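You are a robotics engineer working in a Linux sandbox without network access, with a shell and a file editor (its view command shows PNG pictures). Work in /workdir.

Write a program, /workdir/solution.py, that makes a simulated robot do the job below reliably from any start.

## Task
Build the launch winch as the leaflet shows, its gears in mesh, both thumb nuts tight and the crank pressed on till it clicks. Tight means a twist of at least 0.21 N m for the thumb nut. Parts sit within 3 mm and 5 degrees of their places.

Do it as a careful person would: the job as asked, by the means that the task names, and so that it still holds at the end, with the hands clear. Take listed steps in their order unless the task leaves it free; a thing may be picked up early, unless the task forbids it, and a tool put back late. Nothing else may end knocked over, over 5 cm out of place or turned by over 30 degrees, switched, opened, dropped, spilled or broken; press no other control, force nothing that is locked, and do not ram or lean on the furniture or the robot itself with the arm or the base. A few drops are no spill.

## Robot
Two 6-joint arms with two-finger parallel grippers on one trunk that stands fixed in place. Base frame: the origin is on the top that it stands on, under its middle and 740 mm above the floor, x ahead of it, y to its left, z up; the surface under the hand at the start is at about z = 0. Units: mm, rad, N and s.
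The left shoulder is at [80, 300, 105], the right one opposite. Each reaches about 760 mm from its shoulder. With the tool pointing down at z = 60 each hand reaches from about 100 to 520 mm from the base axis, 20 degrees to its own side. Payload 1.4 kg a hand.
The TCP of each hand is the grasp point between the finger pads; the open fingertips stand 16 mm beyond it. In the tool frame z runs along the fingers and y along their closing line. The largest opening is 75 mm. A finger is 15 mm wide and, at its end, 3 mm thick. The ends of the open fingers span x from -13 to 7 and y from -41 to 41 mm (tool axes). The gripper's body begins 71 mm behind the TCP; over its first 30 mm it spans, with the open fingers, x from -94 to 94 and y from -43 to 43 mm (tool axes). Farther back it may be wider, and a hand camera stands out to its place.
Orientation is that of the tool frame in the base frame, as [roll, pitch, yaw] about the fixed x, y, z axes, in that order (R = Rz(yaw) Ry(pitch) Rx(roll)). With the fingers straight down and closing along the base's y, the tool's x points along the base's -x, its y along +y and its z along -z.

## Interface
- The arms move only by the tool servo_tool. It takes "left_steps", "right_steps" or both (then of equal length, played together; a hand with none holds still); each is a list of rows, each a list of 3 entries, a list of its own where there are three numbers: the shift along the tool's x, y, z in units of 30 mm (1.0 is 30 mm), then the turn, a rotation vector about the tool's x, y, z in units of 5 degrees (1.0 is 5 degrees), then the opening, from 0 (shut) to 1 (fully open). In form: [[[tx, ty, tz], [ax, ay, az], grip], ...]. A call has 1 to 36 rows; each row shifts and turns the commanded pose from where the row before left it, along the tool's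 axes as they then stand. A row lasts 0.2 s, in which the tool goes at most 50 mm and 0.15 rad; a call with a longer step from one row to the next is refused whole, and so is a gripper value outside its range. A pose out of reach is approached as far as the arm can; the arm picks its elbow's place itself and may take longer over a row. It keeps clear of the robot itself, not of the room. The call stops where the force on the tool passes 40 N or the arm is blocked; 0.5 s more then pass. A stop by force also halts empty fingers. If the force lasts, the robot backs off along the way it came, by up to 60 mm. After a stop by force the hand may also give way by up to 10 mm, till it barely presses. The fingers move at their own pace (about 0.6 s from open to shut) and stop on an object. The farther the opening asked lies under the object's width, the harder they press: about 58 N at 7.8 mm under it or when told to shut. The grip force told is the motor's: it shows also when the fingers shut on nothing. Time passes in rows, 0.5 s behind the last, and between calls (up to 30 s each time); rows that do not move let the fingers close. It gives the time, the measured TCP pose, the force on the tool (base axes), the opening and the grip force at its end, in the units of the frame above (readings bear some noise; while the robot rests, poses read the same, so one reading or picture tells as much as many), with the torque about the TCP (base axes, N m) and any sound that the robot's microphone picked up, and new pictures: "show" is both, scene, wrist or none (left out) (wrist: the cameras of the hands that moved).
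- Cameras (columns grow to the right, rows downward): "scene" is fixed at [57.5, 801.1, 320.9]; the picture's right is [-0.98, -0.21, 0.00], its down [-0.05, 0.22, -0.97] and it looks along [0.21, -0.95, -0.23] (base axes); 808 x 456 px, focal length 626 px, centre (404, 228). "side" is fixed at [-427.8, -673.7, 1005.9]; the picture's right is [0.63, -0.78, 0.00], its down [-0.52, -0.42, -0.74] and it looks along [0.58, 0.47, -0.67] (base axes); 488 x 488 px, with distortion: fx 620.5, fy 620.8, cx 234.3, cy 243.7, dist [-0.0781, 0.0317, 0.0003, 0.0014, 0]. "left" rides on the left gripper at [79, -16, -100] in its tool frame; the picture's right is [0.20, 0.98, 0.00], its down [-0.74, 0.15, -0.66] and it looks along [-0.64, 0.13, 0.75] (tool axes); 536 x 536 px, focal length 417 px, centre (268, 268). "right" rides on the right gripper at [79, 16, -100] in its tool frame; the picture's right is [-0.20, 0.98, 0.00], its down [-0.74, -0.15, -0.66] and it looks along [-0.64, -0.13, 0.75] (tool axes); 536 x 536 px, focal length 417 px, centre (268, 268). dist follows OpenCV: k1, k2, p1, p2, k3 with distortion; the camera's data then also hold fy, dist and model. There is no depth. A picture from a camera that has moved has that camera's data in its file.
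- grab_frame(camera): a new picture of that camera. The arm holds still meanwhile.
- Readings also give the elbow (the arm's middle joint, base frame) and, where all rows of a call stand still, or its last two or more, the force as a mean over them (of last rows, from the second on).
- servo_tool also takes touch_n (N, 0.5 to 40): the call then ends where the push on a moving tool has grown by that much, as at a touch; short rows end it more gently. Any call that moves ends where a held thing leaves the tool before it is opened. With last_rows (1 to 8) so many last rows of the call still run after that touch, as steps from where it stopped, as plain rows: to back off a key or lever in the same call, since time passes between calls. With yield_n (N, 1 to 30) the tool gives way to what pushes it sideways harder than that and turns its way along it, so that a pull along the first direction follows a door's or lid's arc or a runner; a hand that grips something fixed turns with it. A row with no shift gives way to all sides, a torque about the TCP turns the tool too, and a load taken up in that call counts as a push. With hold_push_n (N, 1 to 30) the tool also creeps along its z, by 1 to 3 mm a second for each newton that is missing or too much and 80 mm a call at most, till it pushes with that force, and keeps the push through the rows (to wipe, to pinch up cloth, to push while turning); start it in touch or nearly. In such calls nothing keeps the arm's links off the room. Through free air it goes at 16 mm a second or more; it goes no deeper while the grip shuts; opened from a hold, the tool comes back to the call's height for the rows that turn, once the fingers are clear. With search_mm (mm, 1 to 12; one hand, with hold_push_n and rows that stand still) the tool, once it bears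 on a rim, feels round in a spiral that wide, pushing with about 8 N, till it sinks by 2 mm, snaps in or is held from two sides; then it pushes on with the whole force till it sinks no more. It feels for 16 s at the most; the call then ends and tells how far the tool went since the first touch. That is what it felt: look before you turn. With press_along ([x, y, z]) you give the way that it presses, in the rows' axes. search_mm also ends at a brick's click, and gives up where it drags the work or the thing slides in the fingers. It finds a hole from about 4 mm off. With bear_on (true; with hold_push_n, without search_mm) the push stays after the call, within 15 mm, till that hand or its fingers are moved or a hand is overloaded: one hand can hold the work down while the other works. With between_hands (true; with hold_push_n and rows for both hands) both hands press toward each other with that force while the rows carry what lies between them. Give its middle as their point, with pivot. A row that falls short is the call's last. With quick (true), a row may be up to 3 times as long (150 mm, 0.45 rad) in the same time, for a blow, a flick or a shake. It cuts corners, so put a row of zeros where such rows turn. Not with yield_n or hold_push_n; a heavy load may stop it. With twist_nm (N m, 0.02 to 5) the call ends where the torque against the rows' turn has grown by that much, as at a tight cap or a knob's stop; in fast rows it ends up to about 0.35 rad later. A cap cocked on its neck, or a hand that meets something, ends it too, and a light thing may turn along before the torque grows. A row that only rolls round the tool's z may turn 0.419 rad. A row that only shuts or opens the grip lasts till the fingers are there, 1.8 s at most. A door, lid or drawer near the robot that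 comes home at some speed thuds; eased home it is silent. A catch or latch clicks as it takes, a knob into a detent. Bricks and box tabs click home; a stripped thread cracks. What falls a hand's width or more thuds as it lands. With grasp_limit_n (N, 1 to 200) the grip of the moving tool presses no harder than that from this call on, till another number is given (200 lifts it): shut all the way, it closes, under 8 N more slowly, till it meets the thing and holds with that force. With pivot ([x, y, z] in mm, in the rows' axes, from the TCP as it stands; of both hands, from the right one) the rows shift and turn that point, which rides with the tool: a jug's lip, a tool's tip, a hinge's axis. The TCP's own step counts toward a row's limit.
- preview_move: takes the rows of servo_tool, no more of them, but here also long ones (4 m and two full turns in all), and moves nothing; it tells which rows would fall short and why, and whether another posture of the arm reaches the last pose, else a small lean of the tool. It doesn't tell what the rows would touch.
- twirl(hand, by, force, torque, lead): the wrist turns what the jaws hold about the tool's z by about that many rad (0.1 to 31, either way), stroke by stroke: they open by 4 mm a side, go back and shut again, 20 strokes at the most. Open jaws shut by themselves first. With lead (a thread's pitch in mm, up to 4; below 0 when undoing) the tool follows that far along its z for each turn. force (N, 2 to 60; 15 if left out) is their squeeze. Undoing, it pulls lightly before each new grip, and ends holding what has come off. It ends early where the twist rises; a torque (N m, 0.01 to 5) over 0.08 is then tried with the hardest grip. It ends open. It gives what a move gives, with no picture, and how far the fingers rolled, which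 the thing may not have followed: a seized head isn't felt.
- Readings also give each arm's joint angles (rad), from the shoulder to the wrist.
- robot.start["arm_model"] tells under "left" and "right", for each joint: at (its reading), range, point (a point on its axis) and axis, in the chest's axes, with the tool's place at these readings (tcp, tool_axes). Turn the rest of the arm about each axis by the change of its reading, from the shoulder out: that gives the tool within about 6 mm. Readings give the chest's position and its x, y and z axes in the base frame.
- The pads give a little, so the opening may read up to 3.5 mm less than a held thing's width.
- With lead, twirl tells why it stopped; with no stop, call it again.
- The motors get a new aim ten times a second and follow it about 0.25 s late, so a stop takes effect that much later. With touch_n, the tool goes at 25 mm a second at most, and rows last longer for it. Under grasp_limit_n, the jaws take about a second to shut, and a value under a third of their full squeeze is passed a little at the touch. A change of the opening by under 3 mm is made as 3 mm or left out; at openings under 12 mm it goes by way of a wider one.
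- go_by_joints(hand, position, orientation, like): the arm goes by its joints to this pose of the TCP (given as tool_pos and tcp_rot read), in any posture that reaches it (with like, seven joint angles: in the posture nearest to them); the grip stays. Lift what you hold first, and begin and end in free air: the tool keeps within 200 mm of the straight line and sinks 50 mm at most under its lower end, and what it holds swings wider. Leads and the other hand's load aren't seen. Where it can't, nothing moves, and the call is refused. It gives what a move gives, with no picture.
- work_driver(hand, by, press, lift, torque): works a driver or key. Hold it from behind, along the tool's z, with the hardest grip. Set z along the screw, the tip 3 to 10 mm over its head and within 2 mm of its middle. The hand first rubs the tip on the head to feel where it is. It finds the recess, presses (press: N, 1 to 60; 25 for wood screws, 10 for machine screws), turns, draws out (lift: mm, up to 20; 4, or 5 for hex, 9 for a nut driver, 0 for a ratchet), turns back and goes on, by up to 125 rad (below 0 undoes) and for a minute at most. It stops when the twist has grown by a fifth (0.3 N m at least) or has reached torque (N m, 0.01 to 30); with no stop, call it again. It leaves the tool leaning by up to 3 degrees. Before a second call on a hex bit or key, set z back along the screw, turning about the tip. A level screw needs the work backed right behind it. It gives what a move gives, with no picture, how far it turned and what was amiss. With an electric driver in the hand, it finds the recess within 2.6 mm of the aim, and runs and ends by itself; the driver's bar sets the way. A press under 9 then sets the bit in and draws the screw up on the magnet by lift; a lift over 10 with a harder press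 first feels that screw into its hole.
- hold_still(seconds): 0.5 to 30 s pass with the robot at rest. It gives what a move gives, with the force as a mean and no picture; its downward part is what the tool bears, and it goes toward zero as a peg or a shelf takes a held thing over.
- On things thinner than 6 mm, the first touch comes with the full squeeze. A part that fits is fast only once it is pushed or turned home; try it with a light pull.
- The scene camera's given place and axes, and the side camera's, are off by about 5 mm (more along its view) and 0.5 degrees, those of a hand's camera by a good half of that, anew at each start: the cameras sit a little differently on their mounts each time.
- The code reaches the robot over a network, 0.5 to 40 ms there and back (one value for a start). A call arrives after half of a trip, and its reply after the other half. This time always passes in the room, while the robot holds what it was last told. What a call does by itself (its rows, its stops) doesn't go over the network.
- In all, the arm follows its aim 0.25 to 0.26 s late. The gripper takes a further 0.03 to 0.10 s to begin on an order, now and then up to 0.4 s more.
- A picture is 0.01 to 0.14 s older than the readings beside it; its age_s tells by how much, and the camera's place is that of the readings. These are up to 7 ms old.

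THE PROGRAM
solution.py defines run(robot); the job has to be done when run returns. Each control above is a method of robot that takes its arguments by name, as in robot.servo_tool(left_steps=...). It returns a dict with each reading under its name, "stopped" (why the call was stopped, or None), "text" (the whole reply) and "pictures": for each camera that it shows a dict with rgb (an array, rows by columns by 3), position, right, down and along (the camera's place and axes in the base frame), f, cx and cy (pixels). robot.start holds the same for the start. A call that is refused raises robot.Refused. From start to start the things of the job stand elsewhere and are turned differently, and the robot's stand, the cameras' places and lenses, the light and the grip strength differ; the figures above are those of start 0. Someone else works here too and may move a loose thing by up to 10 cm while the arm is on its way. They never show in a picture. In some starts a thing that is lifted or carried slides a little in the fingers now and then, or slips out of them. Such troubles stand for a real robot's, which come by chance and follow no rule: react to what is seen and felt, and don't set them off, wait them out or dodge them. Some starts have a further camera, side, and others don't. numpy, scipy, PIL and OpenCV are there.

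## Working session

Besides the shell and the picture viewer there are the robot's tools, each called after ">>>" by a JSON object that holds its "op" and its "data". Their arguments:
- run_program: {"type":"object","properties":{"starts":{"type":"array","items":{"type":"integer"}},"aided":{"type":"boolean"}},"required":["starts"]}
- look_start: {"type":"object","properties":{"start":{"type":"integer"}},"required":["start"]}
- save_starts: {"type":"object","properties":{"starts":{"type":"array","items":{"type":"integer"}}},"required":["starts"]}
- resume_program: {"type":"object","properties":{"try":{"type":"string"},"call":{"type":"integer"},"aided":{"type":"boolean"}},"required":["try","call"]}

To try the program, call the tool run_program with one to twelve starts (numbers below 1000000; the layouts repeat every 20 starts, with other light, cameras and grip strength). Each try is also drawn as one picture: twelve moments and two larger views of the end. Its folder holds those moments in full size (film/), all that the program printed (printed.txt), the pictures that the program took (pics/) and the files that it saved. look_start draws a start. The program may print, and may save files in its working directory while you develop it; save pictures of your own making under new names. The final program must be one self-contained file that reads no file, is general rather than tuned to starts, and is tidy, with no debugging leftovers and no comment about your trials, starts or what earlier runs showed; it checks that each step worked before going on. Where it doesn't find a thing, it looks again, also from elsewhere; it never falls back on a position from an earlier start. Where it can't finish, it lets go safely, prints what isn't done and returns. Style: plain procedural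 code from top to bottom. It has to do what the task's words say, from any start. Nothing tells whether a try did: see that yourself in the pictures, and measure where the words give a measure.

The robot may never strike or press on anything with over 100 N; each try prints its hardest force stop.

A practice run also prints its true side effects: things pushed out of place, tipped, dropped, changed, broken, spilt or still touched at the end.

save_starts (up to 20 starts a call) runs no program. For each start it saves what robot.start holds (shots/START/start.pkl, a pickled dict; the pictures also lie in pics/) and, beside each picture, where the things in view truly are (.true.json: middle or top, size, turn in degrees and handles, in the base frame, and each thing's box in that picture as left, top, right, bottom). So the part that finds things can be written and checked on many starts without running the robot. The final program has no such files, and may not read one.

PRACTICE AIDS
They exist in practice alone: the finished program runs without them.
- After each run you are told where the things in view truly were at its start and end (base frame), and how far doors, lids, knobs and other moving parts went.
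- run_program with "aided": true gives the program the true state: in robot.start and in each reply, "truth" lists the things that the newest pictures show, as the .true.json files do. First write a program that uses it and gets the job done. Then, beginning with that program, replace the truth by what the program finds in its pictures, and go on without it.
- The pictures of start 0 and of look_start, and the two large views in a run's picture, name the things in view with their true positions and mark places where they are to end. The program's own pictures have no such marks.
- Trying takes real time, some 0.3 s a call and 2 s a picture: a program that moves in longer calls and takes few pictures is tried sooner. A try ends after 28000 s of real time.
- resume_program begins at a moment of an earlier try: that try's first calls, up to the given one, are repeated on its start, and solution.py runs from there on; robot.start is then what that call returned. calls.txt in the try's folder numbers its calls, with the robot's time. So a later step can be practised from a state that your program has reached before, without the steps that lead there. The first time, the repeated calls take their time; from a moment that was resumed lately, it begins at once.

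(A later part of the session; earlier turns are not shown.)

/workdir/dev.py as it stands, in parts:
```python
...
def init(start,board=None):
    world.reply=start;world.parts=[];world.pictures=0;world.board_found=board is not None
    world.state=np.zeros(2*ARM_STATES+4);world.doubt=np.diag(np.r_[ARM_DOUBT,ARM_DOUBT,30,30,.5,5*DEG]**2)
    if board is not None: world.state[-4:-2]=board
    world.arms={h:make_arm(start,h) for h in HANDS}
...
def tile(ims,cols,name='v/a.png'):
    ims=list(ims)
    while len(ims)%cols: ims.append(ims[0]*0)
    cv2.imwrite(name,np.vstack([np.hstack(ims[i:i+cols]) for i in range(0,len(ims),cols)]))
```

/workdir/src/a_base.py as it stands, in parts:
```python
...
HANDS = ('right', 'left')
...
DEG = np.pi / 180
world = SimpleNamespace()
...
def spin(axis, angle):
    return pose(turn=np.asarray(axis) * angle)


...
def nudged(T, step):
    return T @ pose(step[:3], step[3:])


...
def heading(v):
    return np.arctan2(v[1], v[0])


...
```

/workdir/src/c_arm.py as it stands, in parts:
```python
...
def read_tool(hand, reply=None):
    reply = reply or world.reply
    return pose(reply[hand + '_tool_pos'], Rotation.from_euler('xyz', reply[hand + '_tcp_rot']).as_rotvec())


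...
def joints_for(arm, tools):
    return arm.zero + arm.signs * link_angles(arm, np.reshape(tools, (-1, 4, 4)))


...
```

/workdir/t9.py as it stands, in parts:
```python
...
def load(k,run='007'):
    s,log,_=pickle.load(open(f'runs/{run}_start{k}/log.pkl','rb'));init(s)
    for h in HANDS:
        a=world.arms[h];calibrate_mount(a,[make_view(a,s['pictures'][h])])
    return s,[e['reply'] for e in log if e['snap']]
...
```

```bash
cd /workdir
ls runs/008_start0; cut -c1-170 runs/008_start0/trace.txt | head -100
```

```text
calls.txt
film
film.png
log.pkl
pics
printed.txt
solution.py
trace.txt
#1 follow r [220.6 -491.5 185.0 | 7.7 -9.2 yaw 130.0] miss 1.8 F[ 0.5 -0.1  1.2] w75.0
#2 follow l [224.9 14.2 145.0 | 0.0 0.0 yaw -170.0] miss 2.2 F[ 0.4 -2.1  0. ] w75.0
#3 look l pic 3 NOREG slip [0. 0. 0.] tool [226.5 12.8 144.3 | -0.3 0.0 yaw -170.5] 2.6s
#4 follow l [244.9 -20.4 175.0 | 7.4 -13.0 yaw 84.1] miss 4.7 F[1.6 0.1 0.2] w75.0
#5 look l pic 4 reg slip [ 0.   -0.01  0.  ] tool [-49.8 45.3 172.2 | 7.8 -11.9 yaw 88.6] 3.2s
#6 follow l [-67.9 76.7 145.0 | 0.0 0.0 yaw 123.1] miss 4.4 F[-1.1  1.3 -0.2] w75.0
#7 look l pic 5 reg slip [-0.21  0.08 -0.33] tool [-61.9 74.7 147.3 | 1.9 -0.0 yaw 121.9] 3.5s
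#8 follow l [-44.2 39.5 175.0 | 7.6 -12.9 yaw 156.5] miss 3.7 F[ 0.5 -1.1  0.8] w75.0
#9 look l pic 6 reg slip [ 0.08 -0.22 -0.07] tool [-44.8 41.2 172.5 | 7.3 -12.1 yaw 156.2] 3.0s
#10 follow l [-71.0 551.1 185.0 | 7.6 9.2 yaw -129.7] miss 4.8 F[0.7 0.9 0.8] w75.0
#11 follow r [-64.2 45.4 145.0 | 0.0 0.0 yaw -154.7] miss 3.6 F[-0.1 -2.2 -0.8] w75.0
#12 look r pic 7 reg slip [ 0.12 -0.06 -0.05] tool [-64.3 45.1 142.9 | 1.2 -0.1 yaw -155.7] 2.0s
#13 follow r [-98.8 -15.1 210.0 | 7.4 13.0 yaw -155.7] miss 3.3 F[-0.2  0.2 -0.2] w75.0
#14 look r pic 8 reg slip [0.07 0.12 0.04] tool [-99.6 -16.6 210.5 | 7.2 11.5 yaw -156.4] 2.0s
#14 MARK bearings clock 37
#15 follow r [-44.7 81.2 175.0 | 7.4 12.9 yaw -156.0] miss 1.8 F[-1.1 -1.8 -1. ] w75.0
#16 look r pic 9 reg slip [ 0.09 -0.31  0.08] tool [-44.8 79.8 176.2 | 7.7 13.1 yaw -155.4] 2.4s
#17 follow r [-31.2 -72.2 210.0 | 11.5 9.6 yaw 115.4] miss 2.6 F[ 0.3  0.3 -0.8] w75.0
#18 look r pic 10 reg slip [ 0.23  0.26 -0.32] tool [-30.0 -69.5 210.5 | 12.4 9.9 yaw 115.8] 2.1s
#19 follow r [29.9 -239.4 210.0 | 15.0 -0.0 yaw 109.3] miss 4.2 F[-1.9  0.4 -1.2] w75.0
#20 look r pic 11 NOREG slip [ 0. -0.  0.] tool [27.2 -239.9 206.5 | 14.8 -0.3 yaw 108.0] 1.8s
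#21 follow r [-165.5 125.1 175.0 | 2.6 14.8 yaw -170.7] miss 10.3 F[-0.3 -1.  -0.8] w75.0
#22 look r pic 12 reg slip [ 0.52 -0.22  0.19] tool [-174.6 119.3 176.6 | 1.6 14.7 yaw -169.0] 3.8s
#23 follow r [-68.2 -431.1 185.0 | 7.7 -9.2 yaw 130.1] miss 3.5 F[ 0.8 -0.1 -0.5] w75.0
#24 follow l [80.3 247.8 145.0 | 0.0 0.0 yaw -129.9] miss 5.4 F[-1.5 -0.2 -0.7] w75.0
#25 look l pic 13 NOREG slip [ 0. -0.  0.] tool [76.8 244.0 146.5 | 0.3 -0.8 yaw -130.7] 3.9s
#26 follow l [115.2 71.4 140.0 | 15.2 -12.7 yaw -115.8] miss 4.6 F[-0.6  1.3  0. ] w75.0
#27 look l pic 14 reg slip [ 0.13 -0.59 -0.83] tool [118.2 74.7 141.4 | 15.5 -11.9 yaw -115.7] 4.9s
#28 follow l [-165.2 -4.0 174.9 | 2.6 -14.8 yaw 170.7] miss 7.1 F[ 1.1 -1.   0.5] w75.0
#29 look l pic 15 reg slip [0.8  0.65 0.58] tool [-168.1 -8.6 172.7 | 2.0 -15.2 yaw 171.5] 2.5s
#30 follow l [-150.4 -82.2 140.0 | 3.3 -19.7 yaw 63.1] miss 5.3 F[-0.5  1.2 -0.9] w75.0
#31 look l pic 16 reg slip [-0.08 -0.13  0.02] tool [-150.1 -77.3 141.4 | 3.2 -19.3 yaw 62.9] 3.2s
#32 follow l [-65.4 552.2 185.0 | 7.7 9.1 yaw -130.2] miss 3.5 F[-0.5  0.3  0.8] w75.0
#33 follow r [119.0 -113.5 175.0 | 14.1 5.0 yaw 163.8] miss 6.4 F[-0.6 -1.1 -0.4] w75.0
#34 look r pic 17 reg slip [-1.14  0.24 -0.62] tool [114.9 -111.4 178.2 | 13.9 5.6 yaw 164.7] 1.5s
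#35 follow r [-149.1 203.6 139.9 | 3.5 19.7 yaw -63.5] miss 3.8 F[-0.5  0.2  0.5] w75.0
#36 look r pic 18 NOREG slip [0. 0. 0.] tool [-145.3 204.6 140.7 | 3.6 19.6 yaw -64.5] 2.9s
#36 MARK survey clock 104
#36 bridge 0.98 [123.3 -0.1 17.7 | 0.1 0.0 yaw -0.1]
#36 tall spacer 0.81 [-46.4 -207.8 9.2 | -0.0 0.0 yaw -0.7]
#36 crank 0.58 [51.4 -224.0 21.1 | -85.5 3.7 yaw 87.0]
#36 nut 0.91 [69.4 136.7 9.0 | -0.0 -0.0 yaw -119.0]
#36 drum 0.86 [15.0 -180.8 7.6 | -0.0 -0.0 yaw -3.0]
#36 crank 0.89 [98.5 200.7 21.4 | 19.6 -70.3 yaw 19.1]
#36 crank 0.88 [161.4 165.0 20.5 | -25.3 64.7 yaw -154.5]
#36 axle 0.8 [-60.2 178.2 9.0 | 0.4 0.3 yaw -0.1]
#36 axle 0.73 [-60.2 214.3 9.0 | 0.8 0.8 yaw -0.1]
#36 blue gear 0.9 [154.2 -235.8 7.3 | -0.1 0.0 yaw -11.2]
#36 nut 0.92 [117.0 -307.3 7.8 | 0.0 -0.0 yaw -0.6]
#36 short spacer 0.92 [-10.9 -250.8 8.2 | -0.0 0.0 yaw -0.2]
#36 green gear 0.84 [84.6 315.6 6.9 | 0.1 -0.1 yaw -5.9]
#36 plan axle [-60.2 178.2 9.0 | 0.4 0.3 yaw -0.1] left cost 2.0 lean 8 0.2s
#37 follow r [-68.2 -431.3 184.9 | 7.7 -9.2 yaw 129.8] miss 7.3 F[ 1.6 -0.6  1. ] w75.0
#38 follow l [-59.6 179.2 105.9 | 1.6 -8.0 yaw 104.9] miss 4.3 F[-1.  -0.5  1.9] w24.0
#39 look l pic 19 reg slip [-0.43  0.45 -0.52] tool [-57.5 177.9 114.1 | 2.3 -8.9 yaw 106.0] 3.0s
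#39 plan axle [-60.0 177.9 8.4 | 0.2 -0.7 yaw 0.1] left cost 1.7 lean 8 0.0s
#40 follow l [-59.7 177.9 105.3 | -0.2 -7.3 yaw 90.1] miss 2.9 F[-0.5  0.9 -0.4] w24.0
#41 look l pic 20 reg slip [ 0.07  0.59 -0.35] tool [-56.1 177.0 105.3 | 0.3 -7.6 yaw 90.0] 2.6s
#41 plan axle [-60.0 177.9 8.7 | -0.0 -0.4 yaw 0.2] left cost 1.7 lean 8 0.0s
#42   glide err [-1.06  1.55  0.15] 0.7deg  F[ 1.6 -1.2  0.5] w24.0
#43   glide err [ 0.05 -0.9   1.15] 0.3deg  F[-0.3  0.6  1.1] w24.0
#44   glide err [-0.58 -0.35 -0.57] 0.2deg  F[0.7 0.2 0.3] w24.0
#45   glide err [-0.39 -0.35 -0.57] 0.2deg  F[-0.1 -0.2  0.3] w24.0
#46   opening 0 F[ 1.3 -1.   0. ] w8.5
#47 look l pic 21 reg slip [ 0.05  0.34 -0.02] held 0.92 [-60.2 177.9 8.5 | -0.2 -0.6 yaw -0.0] inhand [ 0.28  0.19  0.1   0.22 -0.18  0.04] 1.9s
#48   glide err [ 1.27 -0.9  -1.84] 0.4deg [-58.8 176.6 24.6 | -0.4 -0.2 yaw 0.1] F[ 0.4 -0.1 -1.2] w8.5
#49   glide err [-0.24  0.68  0.68] 0.0deg [-59.1 177.3 47.3 | -0.4 -0.2 yaw 0.1] F[-0.5  0.7 -1.1] w8.5
#49 MARK picked clock 131
#50 follow l [-0.3 17.2 102.9 | 5.7 -6.0 yaw 134.7] miss 2.0 F[-1.2  1.4 -0.8] w8.5
#51 look l pic 22 reg slip [-0.46  1.07 -0.17] held 0.73 [0.5 15.8 48.3 | 0.3 0.3 yaw 44.9] inhand [ 0.13  0.26  0.13  0.49 -0.1   0.02] 1.7s
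#52   glide err [-1.31  2.51 -1.69] 0.9deg [-1.9 20.1 34.9 | 0.6 -0.6 yaw 44.9] F[ 1.7 -2.5  0.5] w8.5
#53 look l pic 23 reg slip [-0.31  1.06  0.35] held 0.81 [-1.8 20.6 33.8 | 0.8 -0.7 yaw 44.9] inhand [ 0.03  0.54  0.07  0.61 -0.02 -0.05] 1.2s
#54   glide err [ 0.31 -0.15  0.86] 0.3deg [0.0 17.0 31.5 | 0.3 -0.1 yaw 44.9] F[ 0.8 -1.  -0.8] w8.5
#55 look l pic 24 reg slip [-0.27  1.24  0.08] held 0.75 [0.5 17.2 31.8 | 0.1 -0.1 yaw 44.9] inhand [ 0.1   0.48  0.03  0.5  -0.07 -0.11] 1.5s
#56   glide err [ 0.59  0.18 -1.24] 0.4deg [0.8 17.4 25.4 | -0.2 -0.2 yaw 44.9] F[ 1.5 -2.6  0.1] w8.5
#57   glide err [0.7  1.09 0.31] 0.3deg [0.8 17.9 23.9 | -0.1 0.2 yaw 45.1] F[ 1.3 -1.7 -0.1] w8.5
#58 look l pic 25 reg slip [-0.09  0.17  0.1 ] held 0.83 [-0.1 17.3 23.9 | -0.1 0.2 yaw 45.0] inhand [ 0.09  0.56  0.03  0.51 -0.08 -0.05] 2.3s
#59   glide err [-1.27 -0.91  2.57] 0.2deg [-1.1 15.9 22.2 | -0.2 0.1 yaw 45.0] F[-1.7  2.5 -1.1] w8.5
#60   glide err [-0.98 -0.48  0.27] 0.3deg [-0.8 16.4 15.9 | -0.2 0.1 yaw 45.1] F[ 0.  -0.9  0.9] w8.5
#61   glide err [0.33 0.34 0.24] 0.3deg [0.2 17.4 11.8 | 0.1 -0.1 yaw 45.2] F[-0.4 -0.2  0.2] w8.5
#62 look l pic 26 reg slip [-0.09 -0.28 -0.66] held 0.82 [-0.0 17.1 12.6 | 0.0 0.1 yaw 45.3] inhand [ 0.09  0.42  0.02  0.38 -0.08 -0.07] 1.7s
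#63   glide err [-0.18 -0.12  2.61] 0.4deg [-0.3 16.6 12.2 | 0.2 0.2 yaw 45.3] F[0.  0.3 5.4] w8.5
#64   glide err [-0.58  0.48  3.63] 0.3deg [-0.6 17.2 11.2 | 0.0 0.2 yaw 45.2] F[-1.7  0.5 13.3] w8.5
#65 look l pic 27 reg slip [-0.67 -0.01 -1.41] held 0.84 [0.1 16.9 12.3 | -0.1 0.4 yaw 45.3] inhand [ 0.09  0.42  0.01  0.39 -0.1  -0.07] 2.1s
#66   glide err [-0.31 -0.41 -1.7 ] 0.1deg [-0.2 16.6 12.6 | -0.2 0.3 yaw 45.2] F[-1.7  0.3 10.6] w8.5
#67   opening 17.0 F[-1.7  2.5 -0.3] w16.5
#68   glide err [ 1.08 -1.8  -1.01] 0.8deg  F[-1.4  1.3 -1.9] w16.5
#69 look l pic 28 reg slip [-0.24  0.1   0.06] tool [1.6 15.4 107.2 | 6.1 -6.4 yaw 134.9] 2.6s
#69 stands 0.8888888888888888 [0.0 16.9 12.0 | 0.7 -0.4 yaw 0.1]
#69 MARK axle clock 154
#69 plan axle [-59.9 214.0 8.6 | 0.0 -0.4 yaw -0.1] left cost 2.0 lean 16 0.2s
#70 follow l [-60.8 214.7 105.5 | 7.9 -13.4 yaw 120.1] miss 3.5 F[ 0.7 -0.8  0.8] w23.5
#71 look l pic 29 reg slip [-0.46 -0.48 -0.07] tool [-60.4 217.1 106.3 | 8.2 -12.5 yaw 120.4] 4.0s
#71 plan axle [-59.9 213.9 8.7 | 0.4 -0.4 yaw 0.2] left cost 2.2 lean 16 0.1s
#72 follow l [-59.7 215.0 105.5 | 3.7 -15.1 yaw 105.2] miss 2.8 F[ 0.   0.7 -0.8] w23.5
#73 look l pic 30 reg slip [-0.5 -0.1 -0.1] tool [-57.8 213.1 105.3 | 4.1 -15.5 yaw 104.8] 3.6s
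#73 plan axle [-59.9 213.9 8.7 | 0.3 -0.4 yaw 0.3] left cost 2.2 lean 16 0.2s
#74 follow l [-59.4 214.9 105.5 | -0.3 -15.6 yaw 90.2] miss 0.9 F[-0.6  1.3 -1.5] w23.5
#75 look l pic 31 reg slip [-0.29 -0.07 -0.11] tool [-59.5 213.8 105.8 | -0.1 -15.9 yaw 89.9] 1.6s
#75 plan axle [-60.0 213.9 8.8 | 0.1 -0.3 yaw 0.1] left cost 2.2 lean 16 0.1s
```

```bash
cd /workdir && export OMP_NUM_THREADS=1 && cat > t13.py <<'E'
from dev import *
import sys
D=[]
for run in sys.argv[1:]:
    s,log,_=pickle.load(open(f'runs/{run}/log.pkl','rb'));init(s)
    cmd={h:read_tool(h,s) for h in HANDS};last={h:s for h in HANDS}
    for e in log:
        if e['name']!='servo_tool':continue
        h='left' if 'left_steps' in e['args'] else 'right';a=world.arms[h];r=e['reply']
        path=[cmd[h]]
        for t,w,g in e['args'][h+'_steps']:path.append(nudged(path[-1],np.r_[np.array(t)*30,np.array(w)*5*DEG]))
        cmd[h]=path[-1];J=joints_for(a,np.array(path));m=joints_for(a,read_tool(h,r))[0];m0=joints_for(a,read_tool(h,last[h]))[0];last[h]=r
        if r['stopped']:cmd[h]=read_tool(h,r);continue
        D.append((run,h,e['n'],(J[-1]-J[0])/DEG,(m-m0)/DEG,(m-J[-1])/DEG,len(path)-1))
pickle.dump(D,open('/tmp/lag.pkl','wb'))
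if len(sys.argv)==2:
  for d in D:
    if d[1]=='left' and d[2]<90 and np.abs(d[3]).max()>0:print(d[2],d[6],'cmd',d[3].round(1),'moved',d[4].round(1),'lag',d[5].round(2))
E
python3 t13.py 008_start0 | sed 's/  */ /g' | head -60; python3 - <<'E'
import pickle
s,log,_=pickle.load(open('/workdir/runs/008_start0/log.pkl','rb'))
print(log[51]['reply']['text']); print(log[51]['reply'].keys())
E
```

```text
2 11 cmd [52.9 -8.6 8.7 -0. 0.4 62.5] moved [52.7 -7.8 7.8 0.2 -0. 61.7] lag [-0.2 0.79 -0.83 0.24 -0.41 -0.88]
4 17 cmd [ 11.1 -0.3 -7. -8. 1.7 -93.7] moved [ 11.2 -1. -6.2 -7.8 1.6 -92.1] lag [ 0. 0.1 -0.01 0.43 -0.36 0.94]
6 7 cmd [-4.2 6.4 -2.2 10.2 -1. 29.7] moved [-4.1 6.1 -2.2 9.6 -0.2 28.4] lag [ 0.12 -0.09 -0.07 -0.11 0.39 -0.47]
8 7 cmd [-4.2 -5.3 0.6 -9.6 -2.6 29.7] moved [-4.1 -5. 0.7 -9.1 -2.4 29.5] lag [ 0.11 0.21 0.07 0.39 0.54 -0.5 ]
10 17 cmd [-106.5 -22.4 23.1 3. 0.8 -31.8] moved [-106.7 -22.3 22.4 2.6 0.8 -30.9] lag [-0.03 0.2 -0.5 -0.02 0.41 0.47]
24 11 cmd [ 64.2 21.4 -14.8 4.6 0. 63.1] moved [ 64.2 20.7 -13.8 4.2 -0.9 62.1] lag [ 0.01 -0.51 0.51 -0.45 -0.46 -0.51]
26 7 cmd [ 19.9 3.4 1.1 -24.2 -1.6 36. ] moved [ 19.8 3.9 0.3 -23.2 -1. 35.6] lag [-0.11 0.04 -0.28 0.7 0.25 -0.65]
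28 12 cmd [ 39.6 -7.2 -2. 13.5 -0. -35.5] moved [ 40.1 -6.9 -1.5 12.2 -0.5 -34. ] lag [ 0.34 0.32 0.18 -0.6 -0.22 0.99]
30 17 cmd [ 9.9 17.8 -17. -5. 3.5 -96.7] moved [ 9.6 17.4 -17.1 -4. 3.5 -96.9] lag [ 0.05 -0.1 0.09 0.36 -0.27 0.71]
32 25 cmd [-132.5 -35.8 31.7 10.9 -1.9 33.1] moved [-132.5 -35.8 31.7 10.3 -1.1 32.4] lag [-0.03 -0.23 0.26 -0.43 0.44 -0.31]
38 19 cmd [ 97.8 1.7 15.4 -12.4 -3.8 -26.4] moved [ 98. 1.7 15.2 -11.7 -4. -25.2] lag [ 0.13 -0.21 0.04 0.25 0.27 0.95]
40 5 cmd [ 2. 0.9 1.1 0.6 -0.5 -13.9] moved [ 1.8 1.1 1. 0.1 -0.3 -14.1] lag [-0.02 -0.02 0. -0.25 0.44 0.65]
42 3 cmd [ 0.3 -0.4 2.6 -2. -0.2 0.4] moved [ 0.5 -0.4 2.6 -1.6 0.1 0.1] lag [ 0.14 0.1 -0.08 0.31 0.6 0.17]
43 5 cmd [-0.1 0.9 4.7 -6.1 -0.3 0.3] moved [-0.2 1. 4.3 -5.7 -0.5 0.1] lag [ 0.1 0.23 -0.48 0.67 0.39 -0.08]
44 3 cmd [ 0. 0.1 1.5 -1.8 0.2 0.2] moved [ 0. 0.1 1.7 -1.9 0. 0.2] lag [ 0.13 0.2 -0.32 0.53 0.21 -0.12]
45 2 cmd [-0. 0. -0.1 0.1 0.2 0. ] moved [ 0. -0. 0. -0.1 0.1 -0. ] lag [ 0.19 0.15 -0.13 0.32 0.11 -0.17]
48 5 cmd [-0. -0.8 -3.4 4.2 0. -0. ] moved [-0.2 -0.7 -3. 3.4 -0.1 -0. ] lag [ 0.02 0.07 0.36 -0.63 0. -0.17]
49 4 cmd [ 0. -0.6 -4.5 5.1 0. 0. ] moved [-0. -0.8 -4.4 5.2 -0. -0. ] lag [-0.03 -0.15 0.42 -0.47 -0.01 -0.22]
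50 9 cmd [ 5.2 38.2 -49. 8.9 6.3 49.7] moved [ 5.4 38.1 -49.2 8.9 6. 49.4] lag [ 0.16 -0.24 0.26 -0.45 -0.34 -0.56]
52 3 cmd [ 0.2 -0.5 3.5 -2.9 0.5 0.2] moved [ 0.1 -0.3 3.6 -2.3 0.3 0. ] lag [ 0.03 -0.04 0.34 0.13 -0.5 -0.37]
54 2 cmd [ 0.2 -0.4 1.4 -2. 0.3 0.2] moved [ 0.1 -0. 0.6 -1.3 0.1 0.1] lag [-0.09 0.37 -0.41 0.71 -0.68 -0.4 ]
56 4 cmd [ 0.1 -0.2 1.6 -1.5 0.1 0.2] moved [ 0.2 -0.1 1.7 -1.6 0.4 0.1] lag [-0.03 0.51 -0.36 0.6 -0.35 -0.47]
57 2 cmd [-0.1 -0.1 0.6 -0.6 -0.3 0.1] moved [-0.2 -0.6 1.2 -1. -0.4 0. ] lag [-0.2 0.07 0.25 0.17 -0.38 -0.49]
59 4 cmd [ 0. 0.4 0.3 -0.5 0. 0. ] moved [ 0.3 0.2 0.1 -0.3 0.2 0.3] lag [ 0.04 -0.17 0.04 0.4 -0.25 -0.27]
60 4 cmd [-0.2 0.3 1.1 -1.1 -0.1 -0.2] moved [-0.1 -0. 1.5 -1.5 -0. -0. ] lag [ 0.22 -0.47 0.44 0.08 -0.13 -0.05]
61 4 cmd [-0.2 0.3 0.5 -0.6 -0.1 -0.2] moved [-0.3 0.5 0.2 -0.3 -0.2 -0.1] lag [ 0.12 -0.34 0.17 0.38 -0.19 0.07]
63 3 cmd [ 0.1 0.2 0.4 -0.5 0.1 -0.2] moved [-0. 0. 0.1 -0.1 -0.2 -0. ] lag [ 0.03 -0.48 -0.18 0.8 -0.36 0.4 ]
64 4 cmd [ 0.1 0.2 0.8 -0.9 0.2 -0.2] moved [ 0.1 -0.3 0.7 -0.5 0.1 -0. ] lag [-0. -0.93 -0.29 1.18 -0.48 0.62]
66 2 cmd [ 0. -0. -0.4 0.4 -0. 0. ] moved [ 0.1 0. -0.1 0.1 0.1 -0. ] lag [ 0.08 -0.86 -0.04 0.86 -0.43 0.59]
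68 6 cmd [ 0. 0.4 -10.9 10.5 0. 0. ] moved [ 0. 0.2 -10.3 9.3 -0. -0.1] lag [ 0.06 -0.22 0.31 -0.39 -0.38 0.28]
70 8 cmd [-14.7 -50.6 60.3 -16. -6.2 -28.7] moved [-14.7 -50.4 60.1 -15.2 -5.3 -28.2] lag [ 0. 0.03 -0.16 0.74 0.54 0.66]
72 5 cmd [ -0.7 0.9 -0.7 1.5 -5.1 -15.6] moved [ -0.7 0.9 -0.5 0.6 -5.1 -15.7] lag [ 0.03 0.05 0.03 -0.25 0.68 0.59]
74 4 cmd [ -0.2 0.9 -1. 3.4 -3.1 -15. ] moved [ -0.1 0.8 -0.9 3.1 -3.1 -14.7] lag [ 0.2 -0.17 0.13 -0.46 0.62 0.83]
76 3 cmd [-0. -0. 2.3 -2.2 0.2 0.1] moved [-0.4 0. 2.2 -1.4 -0.1 -0.4] lag [-0.1 -0.18 0.03 0.37 0.31 0.09]
77 5 cmd [ 0.3 0.7 5. -6.5 0.3 0.5] moved [ 0.3 1.1 4.6 -6.2 0. 0.2] lag [-0.18 0.13 -0.42 0.65 0.02 -0.29]
78 3 cmd [ 0. -0.1 1.6 -1.7 0.3 0.4] moved [ 0.2 -0.3 2.1 -1.9 0.2 0.2] lag [-0.06 -0.09 0.03 0.46 -0.11 -0.41]
79 2 cmd [-0.1 0.2 -0.4 0.2 0.1 0.1] moved [-0.3 0.1 -0.2 0.1 -0.1 -0. ] lag [-0.24 -0.25 0.3 0.32 -0.33 -0.53]
80 2 cmd [ 0.2 0.2 -0.3 0.1 0.2 0.1] moved [ 0.1 0.3 -0.4 -0. 0.1 0. ] lag [-0.32 -0.12 0.21 0.14 -0.48 -0.64]
81 2 cmd [ 0.1 -0.1 0.1 0.2 0.2 0.1] moved [ 0.5 -0.1 0. -0. 0.5 0.5] lag [ 0.09 -0.1 0.18 -0.07 -0.17 -0.27]
82 2 cmd [-0.4 -0. 0. 0.2 -0.3 -0.4] moved [-0.4 -0.1 -0. 0. -0. 0. ] lag [ 0.12 -0.22 0.13 -0.25 0.08 0.16]
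85 5 cmd [ 0. -0.7 -3.6 4.3 0. 0. ] moved [-0.1 -0.5 -3.4 4. -0. -0.1] lag [-0.17 -0.13 0.41 -0.36 -0.2 -0.01]
86 4 cmd [ 0. -0.4 -4.7 5.1 0. 0. ] moved [-0.1 -0.6 -4.7 5.1 0. -0. ] lag [-0.25 -0.29 0.43 -0.42 -0.2 -0.04]
87 16 cmd [ 19. 48.9 -57.7 3.1 11.5 47.5] moved [ 19.4 49.1 -57.6 3.8 11.4 47.3] lag [ 0.16 -0.12 0.61 0.32 -0.28 -0.3 ]
89 3 cmd [-0.3 -1.2 3.6 -4.1 0.2 0.4] moved [-0.3 -1. 3.1 -3.7 0. 0.4] lag [ 0.12 0.15 0.03 0.7 -0.43 -0.35]
clock: 135.6
left_tool_pos: [286.7, -41.0, 96.0]
left_tcp_rot: [-3.136, 0.141, 2.293]
left_contact_force: [1.7, -2.5, 0.5]
left_wrist_torque: [0.0, 0.02, -0.06]
left_grip_width: 8.5
left_grasp_force: 58.3
left_joint angles: [0.976, 0.592, 0.0, 1.155, 1.253, 1.583, 0.126]
left_elbow: [154.1, 162.0, 324.0]
right_tool_pos: [226.8, -487.4, 183.3]
right_tcp_rot: [3.133, 0.223, 2.306]
right_contact_force: [0.5, 0.2, 0.5]
right_wrist_torque: [-0.03, -0.02, 0.03]
right_grip_width: 75.0
right_grasp_force: 0.1
right_joint angles: [-0.85, -0.093, 0.0, 1.665, 1.346, 1.559, -0.014]
right_elbow: [56.9, -297.2, 368.1]
left joints allow a turn about the tool's z of: [2.269, -1.92]
chest position: [-0.1, 0.0, 105.0]
chest axes: [[1.0, 0.0, 0.0], [0.0, 1.0, 0.0], [0.0, 0.0, 1.0]]
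dict_keys(['stopped', 'text', 'clock', 'left_tool_pos', 'left_tcp_rot', 'left_contact_force', 'left_wrist_torque', 'left_grip_width', 'left_grasp_force', 'left_joint angles', 'left_elbow', 'right_tool_pos', 'right_tcp_rot', 'right_contact_force', 'right_wrist_torque', 'right_grip_width', 'right_grasp_force', 'right_joint angles', 'right_elbow', "left joints allow a turn about the tool's z of", 'chest position', 'chest axes', 'truth', 'pictures'])
```

```bash
cd /workdir && export OMP_NUM_THREADS=1 && cat > t13.py <<'E'
from dev import *
import sys
for run in sys.argv[1:]:
    s,log,_=pickle.load(open(f'runs/{run}/log.pkl','rb'));init(s)
    cmd={h:read_tool(h,s) for h in HANDS};last={h:s for h in HANDS}
    for e in log:
        if e['name']!='servo_tool':continue
        h='left' if 'left_steps' in e['args'] else 'right';a=world.arms[h];r=e['reply']
        path=[cmd[h]]
        for t,w,g in e['args'][h+'_steps']:path.append(nudged(path[-1],np.r_[np.array(t)*30,np.array(w)*5*DEG]))
        cmd[h]=path[-1];M=read_tool(h,r);M0=read_tool(h,last[h]);dt=r['clock']-last[h]['clock'];last[h]=r
        if r['stopped']:cmd[h]=M;continue
        R=spin(Z,heading(M[:3,3]-a.points[0]))[:3,:3]
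        if 37<e['n']<100:print(e['n'],len(path)-1,'cmd',((path[-1]-path[0])[:3,3]@R).round(1),'moved',((M-M0)[:3,3]@R).round(1),'lag',((M-cmd[h])[:3,3]@R).round(1))
E
python3 t13.py 008_start1 | sed 's/  */ /g'; sed -n 50,56p runs/008_start1/calls.txt | cut -c1-200
```

```text
38 1 cmd [0. 0. 0.] moved [ 0.1 -0.2 0. ] lag [-3. 1.8 2.1]
39 4 cmd [ 7.6 -5.1 4.3] moved [ 8.3 -6.2 3.8] lag [-2.3 0.6 1.6]
40 1 cmd [0. 0. 0.] moved [-0.1 -0. 0. ] lag [-2.3 0.6 1.6]
41 3 cmd [-0.4 1.3 -9.3] moved [ 0.3 0.1 -9.1] lag [-1.7 -0.6 1.8]
42 5 cmd [ -0.3 1.5 -24.2] moved [ -0.7 1.6 -24.5] lag [-2.1 -0.5 1.5]
43 2 cmd [ 0.4 -0.2 -5.7] moved [ 0.4 -0.5 -5.9] lag [-2.1 -0.8 1.4]
44 2 cmd [0. 0.2 0.2] moved [ 1.3 0.4 -0.3] lag [-0.8 -0.5 0.9]
45 2 cmd [-1.3 -0.2 0.5] moved [-0.4 0.4 -0.1] lag [0.1 0.1 0.3]
46 2 cmd [-0.9 -0.7 0.6] moved [-1.1 -0.8 -0.4] lag [-0.1 0.1 -0.6]
47 2 cmd [0.2 0.1 1. ] moved [-0.3 1.1 1. ] lag [-0.6 1.1 -0.6]
48 2 cmd [0. 0. 0.] moved [-0.2 -0.9 -0.2] lag [-0.8 0.2 -0.8]
49 1 cmd [0. 0. 0.] moved [0. 0. 0.] lag [-0.8 0.2 -0.8]
50 6 cmd [-0.4 -0.1 18.1] moved [ 0.3 -0.5 16.4] lag [-0.1 -0.3 -2.5]
51 4 cmd [-0.5 -0.1 22.1] moved [-0.5 0.2 22.8] lag [-0.2 0. -1.8]
52 13 cmd [ -45.2 -166.1 -3.6] moved [ -47.1 -167. -2.1] lag [-2.1 -0.9 -0.2]
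53 1 cmd [0. 0. 0.] moved [ 0.4 -0. 0. ] lag [-1.7 -0.9 -0.2]
54 4 cmd [ 2.2 1.7 -11.7] moved [ 2. 1.3 -11.1] lag [-2. -1.3 0.4]
55 1 cmd [0. 0. 0.] moved [0.1 0. 0. ] lag [-1.8 -1.3 0.4]
56 3 cmd [-0. 0.3 -6.7] moved [-0.1 0.4 -7.6] lag [-1.8 -1.2 -0.5]
57 1 cmd [0. 0. 0.] moved [0.1 0.1 0. ] lag [-1.8 -1.1 -0.5]
58 3 cmd [ 0.2 -0.5 -2.9] moved [ 0.2 -0.6 -1.7] lag [-1.8 -1.3 0.7]
59 4 cmd [-0. 0.2 -4.2] moved [-0.1 0.7 -3.9] lag [-1.9 -0.7 1. ]
60 1 cmd [0. 0. 0.] moved [0. 0. 0.] lag [-1.9 -0.7 1. ]
61 4 cmd [-0. -0.7 -4.5] moved [ 0. -1.1 -3.3] lag [-1.8 -1.2 2.2]
62 4 cmd [-0. 0.4 -5.2] moved [ 0.2 0.5 -6.1] lag [-1.6 -1.1 1.3]
63 3 cmd [-0.2 -0.1 -3.1] moved [-0.2 -0.3 -3. ] lag [-1.6 -1.4 1.5]
64 1 cmd [0. 0. 0.] moved [0. 0. 0.] lag [-1.6 -1.4 1.5]
65 3 cmd [-0.1 -0.1 -2.4] moved [-0.1 -0.2 -0.5] lag [-1.6 -1.5 3.4]
66 3 cmd [-0. 0.1 -3.9] moved [-0. 0.1 -0.7] lag [-1.6 -1.5 6.6]
67 1 cmd [0. 0. 0.] moved [0. 0. 0.] lag [-1.6 -1.5 6.6]
68 3 cmd [-0.1 -0. 2. ] moved [0.2 0.1 0.4] lag [-1.3 -1.3 5. ]
69 2 cmd [0. 0. 0.] moved [-0.3 -1.1 -3.2] lag [-1.6 -2.5 1.8]
70 6 cmd [-0.1 -0.4 45.1] moved [ 1.6 1.4 41.6] lag [ 0. -0.7 -1.7]
71 1 cmd [0. 0. 0.] moved [-0.2 0. 0.1] lag [-0.2 -0.6 -1.6]
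72 12 cmd [153.4 134.4 2.5] moved [151.5 135.4 6.9] lag [-2.3 0.5 2.8]
73 1 cmd [0. 0. 0.] moved [ 0.6 -0.2 -0.1] lag [-1.7 0.4 2.7]
74 4 cmd [ 0.7 1.5 -15.5] moved [ -0.1 0.7 -15.6] lag [-2.5 -0.4 2.5]
75 4 cmd [ 1.1 1.1 -23.9] moved [ 1.2 0.1 -23.8] lag [-2.5 -1.4 2.6]
76 3 cmd [-0.2 0.9 -6.1] moved [ 0.4 0.4 -6. ] lag [-2. -1.9 2.7]
77 2 cmd [0. 0. 0.] moved [-0.4 0.8 -0.1] lag [-2.3 -1.1 2.6]
78 1 cmd [0. 0. 0.] moved [0. 0. 0.] lag [-2.3 -1.1 2.6]
79 6 cmd [-0.2 -0.2 18.1] moved [ 2.8 0.1 15.5] lag [ 0.7 -0.8 0. ]
80 4 cmd [-0.1 -0.2 22.1] moved [-0.7 -0.9 21.2] lag [ 0. -1.5 -0.9]
81 19 cmd [ -58.7 -238.4 -0.2] moved [ -61. -237.5 0.3] lag [-1.4 -0.3 -0.4]
82 1 cmd [0. 0. 0.] moved [ 0.4 -0.3 -0.2] lag [-1. -0.6 -0.6]
83 3 cmd [ 0.8 -1.2 -11.1] moved [ 0.3 -0.9 -10.6] lag [-1.5 -0.4 -0.1]
84 1 cmd [0. 0. 0.] moved [-0.4 0.3 -0.2] lag [-1.9 -0.1 -0.3]
85 3 cmd [ 0.7 -0.3 -6.4] moved [ 0.7 -0.5 -4.8] lag [-1.8 -0.3 1.3]
86 1 cmd [0. 0. 0.] moved [ 0.1 -0. -0.1] lag [-1.7 -0.3 1.2]
87 4 cmd [-0.4 0.4 -5.9] moved [-0.7 0.8 -6.4] lag [-2. 0.1 0.7]
88 3 cmd [ 0.2 -0.4 -2.5] moved [ 0.3 -0.6 -3.1] lag [-1.9 -0.1 0. ]
89 1 cmd [0. 0. 0.] moved [0. 0. 0.] lag [-1.9 -0.1 0. ]
90 3 cmd [ 0.4 0.2 -3.3] moved [ 0.8 1.1 -2.9] lag [-1.5 0.9 0.4]
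91 4 cmd [-0.4 -1. -4.4] moved [-0.4 -1. -3.5] lag [-1.6 0.9 1.4]
92 4 cmd [ 0. 0. -4.9] moved [-0.1 -0. -4.4] lag [-1.7 0.8 1.9]
93 1 cmd [0. 0. 0.] moved [0. 0. 0.] lag [-1.7 0.8 1.9]
94 3 cmd [-0. 0.2 -2.8] moved [-0.6 0.9 -0.5] lag [-2.3 1.5 4.2]
95 4 cmd [ 0.6 -0.7 -4.3] moved [-0.8 -0.8 -1.5] lag [-3.8 1.4 7. ]
96 1 cmd [0. 0. 0.] moved [ 0.1 -0. 0. ] lag [-3.7 1.3 7. ]
97 2 cmd [-0.1 0. 2. ] moved [0.6 0.8 0.8] lag [-3. 2.2 5.9]
98 2 cmd [0. 0. 0.] moved [0.4 0.3 1.5] lag [-2.6 2.4 7.4]
99 6 cmd [ 0. 0.2 45.1] moved [ 2.5 -0.7 36.8] lag [-0.1 1.5 -0.9]
50 107.5 s servo_tool
51 108.8 s servo_tool
52 112.1 s servo_tool
53 112.8 s servo_tool
54 114.3 s servo_tool
55 115.1 s servo_tool
56 116.4 s servo_tool
```

```bash
cd /workdir && grep -v "follow r\|plan" runs/008_start6/trace.txt | cut -c1-160 | sed -n '/MARK survey/,$p' | grep "held\|MARK\|stands\|!\|follow" | head -50
```

```text
#38 MARK survey clock 115
#40 follow l [-59.7 212.7 105.4 | -0.1 8.4 yaw -90.7] miss 5.5 F[-0.2  0.8  0.4] w23.8
#48 look l pic 20 reg slip [0.43 0.48 0.34] held 0.82 [-60.0 213.4 8.1 | 0.2 0.5 yaw -0.0] inhand [-0.28 -0.48 -0.17 -0.13  0.12 -0.01] 1.8s
#50 MARK picked clock 136
#51 follow l [-0.1 16.9 103.9 | 5.7 -6.1 yaw 134.2] miss 4.2 F[ 0.4 -1.1  0.9] w8.7
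#52 look l pic 21 reg slip [0.57 0.04 0.58] held 0.78 [-1.1 20.7 48.9 | 0.4 -0.9 yaw -134.6] inhand [-0.49 -0.81  0.21 -0.36  0.18 -0.04] 1.3s
#54 look l pic 22 reg slip [-0.02  0.42 -0.79] held 0.79 [-2.7 20.9 43.1 | -0.3 -0.4 yaw -134.7] inhand [-0.5  -0.62  0.21 -0.37  0.25 -0.04] 2.1s
#56 look l pic 23 reg slip [-1.49 -0.49 -0.57] held 0.28 [20.7 -4.4 29.5 | -3.6 3.9 yaw -135.4] inhand [-0.5  -0.62  0.21 -0.37  0.25 -0.04] 1.9s
#59 look l pic 24 NOREG slip [ 0. -0.  0.] held 0.16 [16.2 1.7 24.3 | -3.2 3.2 yaw -135.3] inhand [-0.5  -0.62  0.21 -0.37  0.25 -0.04] 2.1s
#63 look l pic 25 NOREG slip [0. 0. 0.] held 0.85 [-4.4 22.2 12.2 | -7.9 7.7 yaw -134.7] inhand [0. 0. 0. 0. 0. 0.] 2.0s
#66 look l pic 26 reg slip [-0.68 -0.34  0.23] held 0.62 [-1.4 18.0 9.3 | -0.7 1.1 yaw -135.1] inhand [-0. -0.  0.  0. -0. -0.] 2.0s
#70 stands 0.9054054054054054 [-0.0 16.9 11.8 | 0.6 -0.1 yaw 0.0]
#70 MARK axle clock 168
#71 follow l [-60.3 178.7 105.3 | 6.7 -4.1 yaw 149.4] miss 7.4 F[0.  0.7 1.2] w23.8
#80 look l pic 29 reg slip [ 0.31 -1.04  0.1 ] held 0.93 [-60.5 177.7 9.2 | 0.9 -0.8 yaw 0.0] inhand [-0.23  0.26  0.33  0.34  0.45  0.05] 1.9s
#82 MARK picked clock 184
#83 follow l [-1.5 -23.0 102.9 | 8.6 -0.1 yaw 179.6] miss 5.3 F[-0.1  0.4  0.2] w8.7
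#84 look l pic 30 reg slip [ 1.23 -0.47  0.33] held 0.85 [-3.4 -20.6 48.8 | 0.0 -0.0 yaw 29.3] inhand [ 0.3  -0.05  0.31  0.05 -0.02  0.04] 1.3s
#86 look l pic 31 reg slip [ 1.05 -0.25  0.01] held 0.91 [-0.2 -23.8 36.7 | 0.2 0.1 yaw 30.1] inhand [0.11 0.11 0.35 0.17 0.13 0.01] 2.0s
#88 look l pic 32 reg slip [0.31 0.27 0.52] held 0.91 [0.3 -23.1 30.8 | -0.0 -0.2 yaw 30.3] inhand [ 0.05  0.15  0.4   0.18  0.17 -0.01] 1.3s
#91 look l pic 33 reg slip [0.83 0.18 0.48] held 0.74 [-0.5 -22.6 24.0 | 0.1 -0.1 yaw 30.3] inhand [-0.06  0.16  0.41  0.23  0.3   0.  ] 2.4s
#95 look l pic 34 reg slip [ 0.85 -0.26  0.14] held 0.73 [-0.1 -22.7 12.9 | 0.1 -0.0 yaw 29.7] inhand [-0.21  0.31  0.5   0.39  0.44  0.02] 2.8s
#98 look l pic 35 reg slip [-0.2   0.25 -0.53] held 0.70 [0.0 -22.8 11.7 | 0.1 0.0 yaw 29.8] inhand [-0.2   0.31  0.56  0.36  0.44  0.03] 2.0s
#102 stands 0.8395061728395061 [0.1 -22.8 12.1 | 0.9 0.2 yaw 0.1]
#102 MARK axle clock 209
#103 follow l [-60.2 249.3 105.7 | 7.7 0.2 yaw 179.4] miss 3.5 F[0.6 0.6 1.2] w23.8
#113 look l pic 38 reg slip [-0.26 -0.89  0.36] held 0.91 [-60.0 250.3 9.0 | 0.3 -0.5 yaw 0.4] inhand [ 0.02  0.02 -0.05 -0.02 -0.11 -0.02] 1.8s
#115 MARK picked clock 228
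#116   ! follow the arm was stopped: stopped in row 14 (left hand): the held thing left the tool; the commanded pose is now the measured one
    follow(arm, tool)
  File "solution.py", line 849, in follow
<run_path>.Trouble: the arm was stopped: stopped in row 14 (left hand): the held thing left the tool; the commanded pose is now the measured one
```

View /workdir/runs/008_start6/film.png

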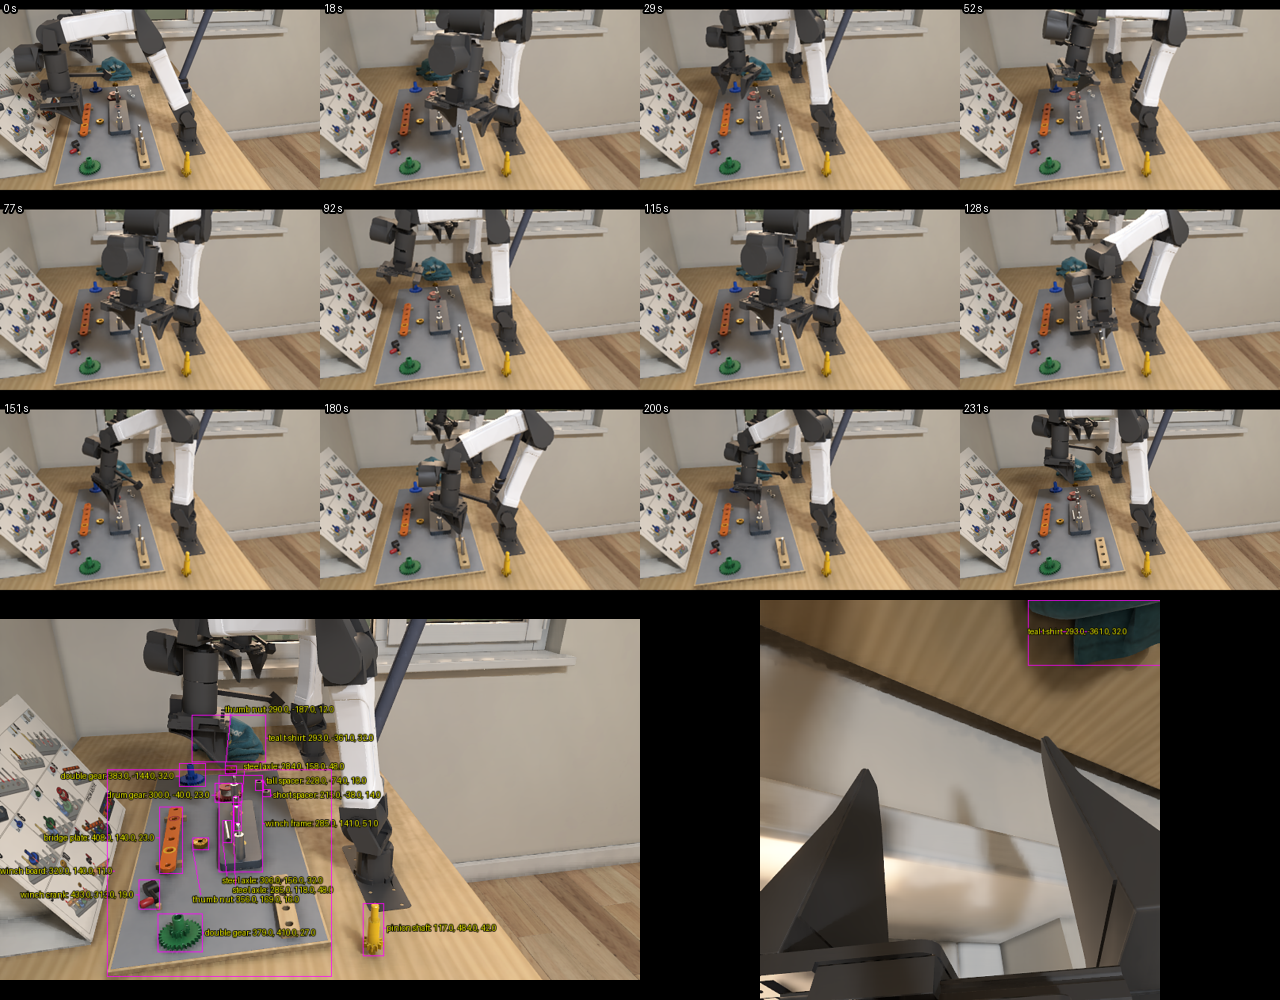

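```bash
cd /workdir && export OMP_NUM_THREADS=1 && grep -E "^#(49|5[0-9]|6[0-7]) " runs/008_start6/trace.txt | grep -v look| cut -c1-160; python3 - <<'E'
from dev import *
s,log,_=pickle.load(open('runs/008_start6/log.pkl','rb'))
ims=[]
for e in log:
    r=e['reply']
    if 51<=e['n']<=57:print(e['n'],r['left_joint angles'],r['left_tool_pos'],r['left_grasp_force'],r['text'].split('\n')[0][:80],[t['centre'] for t in r.get('truth',[]) if t['name']=='steel axle'][:3])
    if e['n'] in(48,52,54,56,59,63,66,113):ims.append(r['pictures']['left']['rgb'][::-1,::-1,::-1][60:500,48:488])
tile(ims,4);print(log[-1]['reply']['text'][:900])
E
```

```text
#49   glide err [ 0.02  1.3  -0.78] 0.3deg [-59.8 214.9 25.3 | 0.1 0.2 yaw -0.2] F[-0.5 -0.2 -1.2] w8.7
#50   glide err [ 1.23 -0.88  0.87] 0.4deg [-58.4 214.2 48.2 | -0.0 0.0 yaw -0.5] F[-1.4 -0.4 -1.8] w8.7
#50 MARK picked clock 136
#51 follow l [-0.1 16.9 103.9 | 5.7 -6.1 yaw 134.2] miss 4.2 F[ 0.4 -1.1  0.9] w8.7
#53   glide err [-3.56  3.54  5.04] 0.6deg [-3.5 21.1 41.6 | -0.0 -0.5 yaw -134.7] F[-0.9  0.1 24.6] w8.7
#55   glide err [ 16.4  -15.74  -1.21] 5.1deg [19.8 -2.5 29.6 | -3.6 3.6 yaw -135.4] F[ 1.8 -2.1  9.6] w8.7
#57   glide err [ 16.4  -15.36   1.51] 5.5deg [19.8 -2.7 28.4 | -3.6 4.1 yaw -135.3] F[ 2.7 -3.9 13.4] w8.7
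#58   glide err [ 13.8  -13.32   1.49] 4.9deg [17.0 0.1 25.3 | -3.4 3.5 yaw -135.5] F[ 6.9 -7.6 20.8] w8.7
#60   glide err [ 9.57 -8.24  2.42] 3.5deg [11.9 6.2 22.1 | -2.4 2.5 yaw -135.1] F[ 7.8 -9.8 24.5] w8.7
#61   glide err [-12.09  12.65   1.  ] 3.7deg [-14.0 32.8 16.7 | 2.1 -3.0 yaw -134.9] F[ 9.1 -8.7 27.8] w8.7
#62   glide err [-11.87  12.54   1.93] 4.0deg [-14.2 32.7 13.7 | 2.6 -3.0 yaw -134.8] F[ 6.2 -6.8 32.4] w8.7
#64   glide err [-12.49  12.73  -7.13] 3.4deg [-14.7 32.4 2.6 | 2.3 -2.4 yaw -135.7] F[ 9.1 -9.2 30.2] w9.0
#65   glide err [-8.87  9.36 -0.68] 4.2deg [-11.8 29.5 7.1 | 3.0 -3.0 yaw -135.1] F[ 5.4 -4.9 13.8] w9.0
#67   glide err [-0.   -0.11 -1.8 ] 0.0deg [-1.4 17.9 9.5 | -0.7 1.1 yaw -135.1] F[ 4.8 -3.7 11. ] w9.0
51 [0.59, 0.028, 0.0, 1.854, 1.136, 1.569, -0.225] [285.8, 159.9, 107.3] 56.1 clock: 141.4 [[225.0, 390.0, 44.0], [283.0, 161.0, 68.0], [225.0, 318.0, 44.0]]
52 [0.592, 0.028, 0.0, 1.855, 1.134, 1.569, -0.225] [286.1, 159.5, 107.1] 56.1 clock: 142.1 [[225.0, 390.0, 44.0], [283.0, 161.0, 67.0], [225.0, 318.0, 44.0]]
53 [0.593, 0.01, 0.0, 1.901, 1.096, 1.566, -0.223] [283.4, 160.2, 99.8] 56.2 clock: 143.6 [[225.0, 390.0, 44.0], [281.0, 161.0, 62.0], [225.0, 318.0, 44.0]]
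54 [0.593, 0.01, 0.0, 1.901, 1.096, 1.566, -0.223] [283.4, 160.2, 99.8] 55.3 clock: 144.3 [[225.0, 390.0, 44.0], [281.0, 161.0, 62.0], [225.0, 318.0, 44.0]]
55 [0.597, 0.037, 0.0, 1.929, 0.953, 1.539, -0.227] [302.8, 140.4, 85.9] 55.8 clock: 145.9 [[225.0, 390.0, 44.0], [294.0, 147.0, 54.0], [225.0, 318.0, 44.0]]
56 [0.595, 0.04, 0.0, 1.927, 0.953, 1.538, -0.227] [303.3, 140.6, 85.6] 56.2 clock: 146.6 [[225.0, 390.0, 44.0], [294.0, 147.0, 54.0], [225.0, 318.0, 44.0]]
57 [0.59, 0.031, 0.0, 1.941, 0.946, 1.536, -0.23] [302.4, 142.6, 84.4] 55.9 clock: 149.1 [[225.0, 390.0, 44.0], [294.0, 148.0, 53.0], [225.0, 318.0, 44.0]]
clock: 231.1
left_tool_pos: [302.0, 134.6, 167.7]
left_tcp_rot: [3.119, 0.124, 3.091]
left_contact_force: [-2.0, 0.6, -1.0]
left_wrist_torque: [0.03, -0.04, -0.01]
left_grip_width: 0.0
left_grasp_force: 42.8
left_joint angles: [0.571, 0.152, 0.0, 1.478, 1.417, 1.651, 0.518]
left_elbow: [109.8, 268.0, 366.0]
right_tool_pos: [220.0, -487.1, 182.5]
right_tcp_rot: [3.099, 0.199, 2.255]
right_contact_force: [0.0, 0.8, 0.2]
right_wrist_torque: [0.01, -0.01, 0.0]
right_grip_width: 75.0
right_grasp_force: 0.0
right_joint angles: [-0.89, -0.089, 0.0, 1.665, 1.367, 1.529, -0.003]
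right_elbow: [57.9, -297.1, 367.8]
left joints allow a turn about the tool's z of: [2.793, -1.571]
chest position: [-0.1, 0.0, 104.8]
chest axes: [[1.0, 0.0, 0.0], [0.0, 1.0, 0.0], [0.0, 0.0, 1.0]]
heard: thud
stopped in row 14 (left hand): the held thing left the tool; the commanded pose is now the measured one
```

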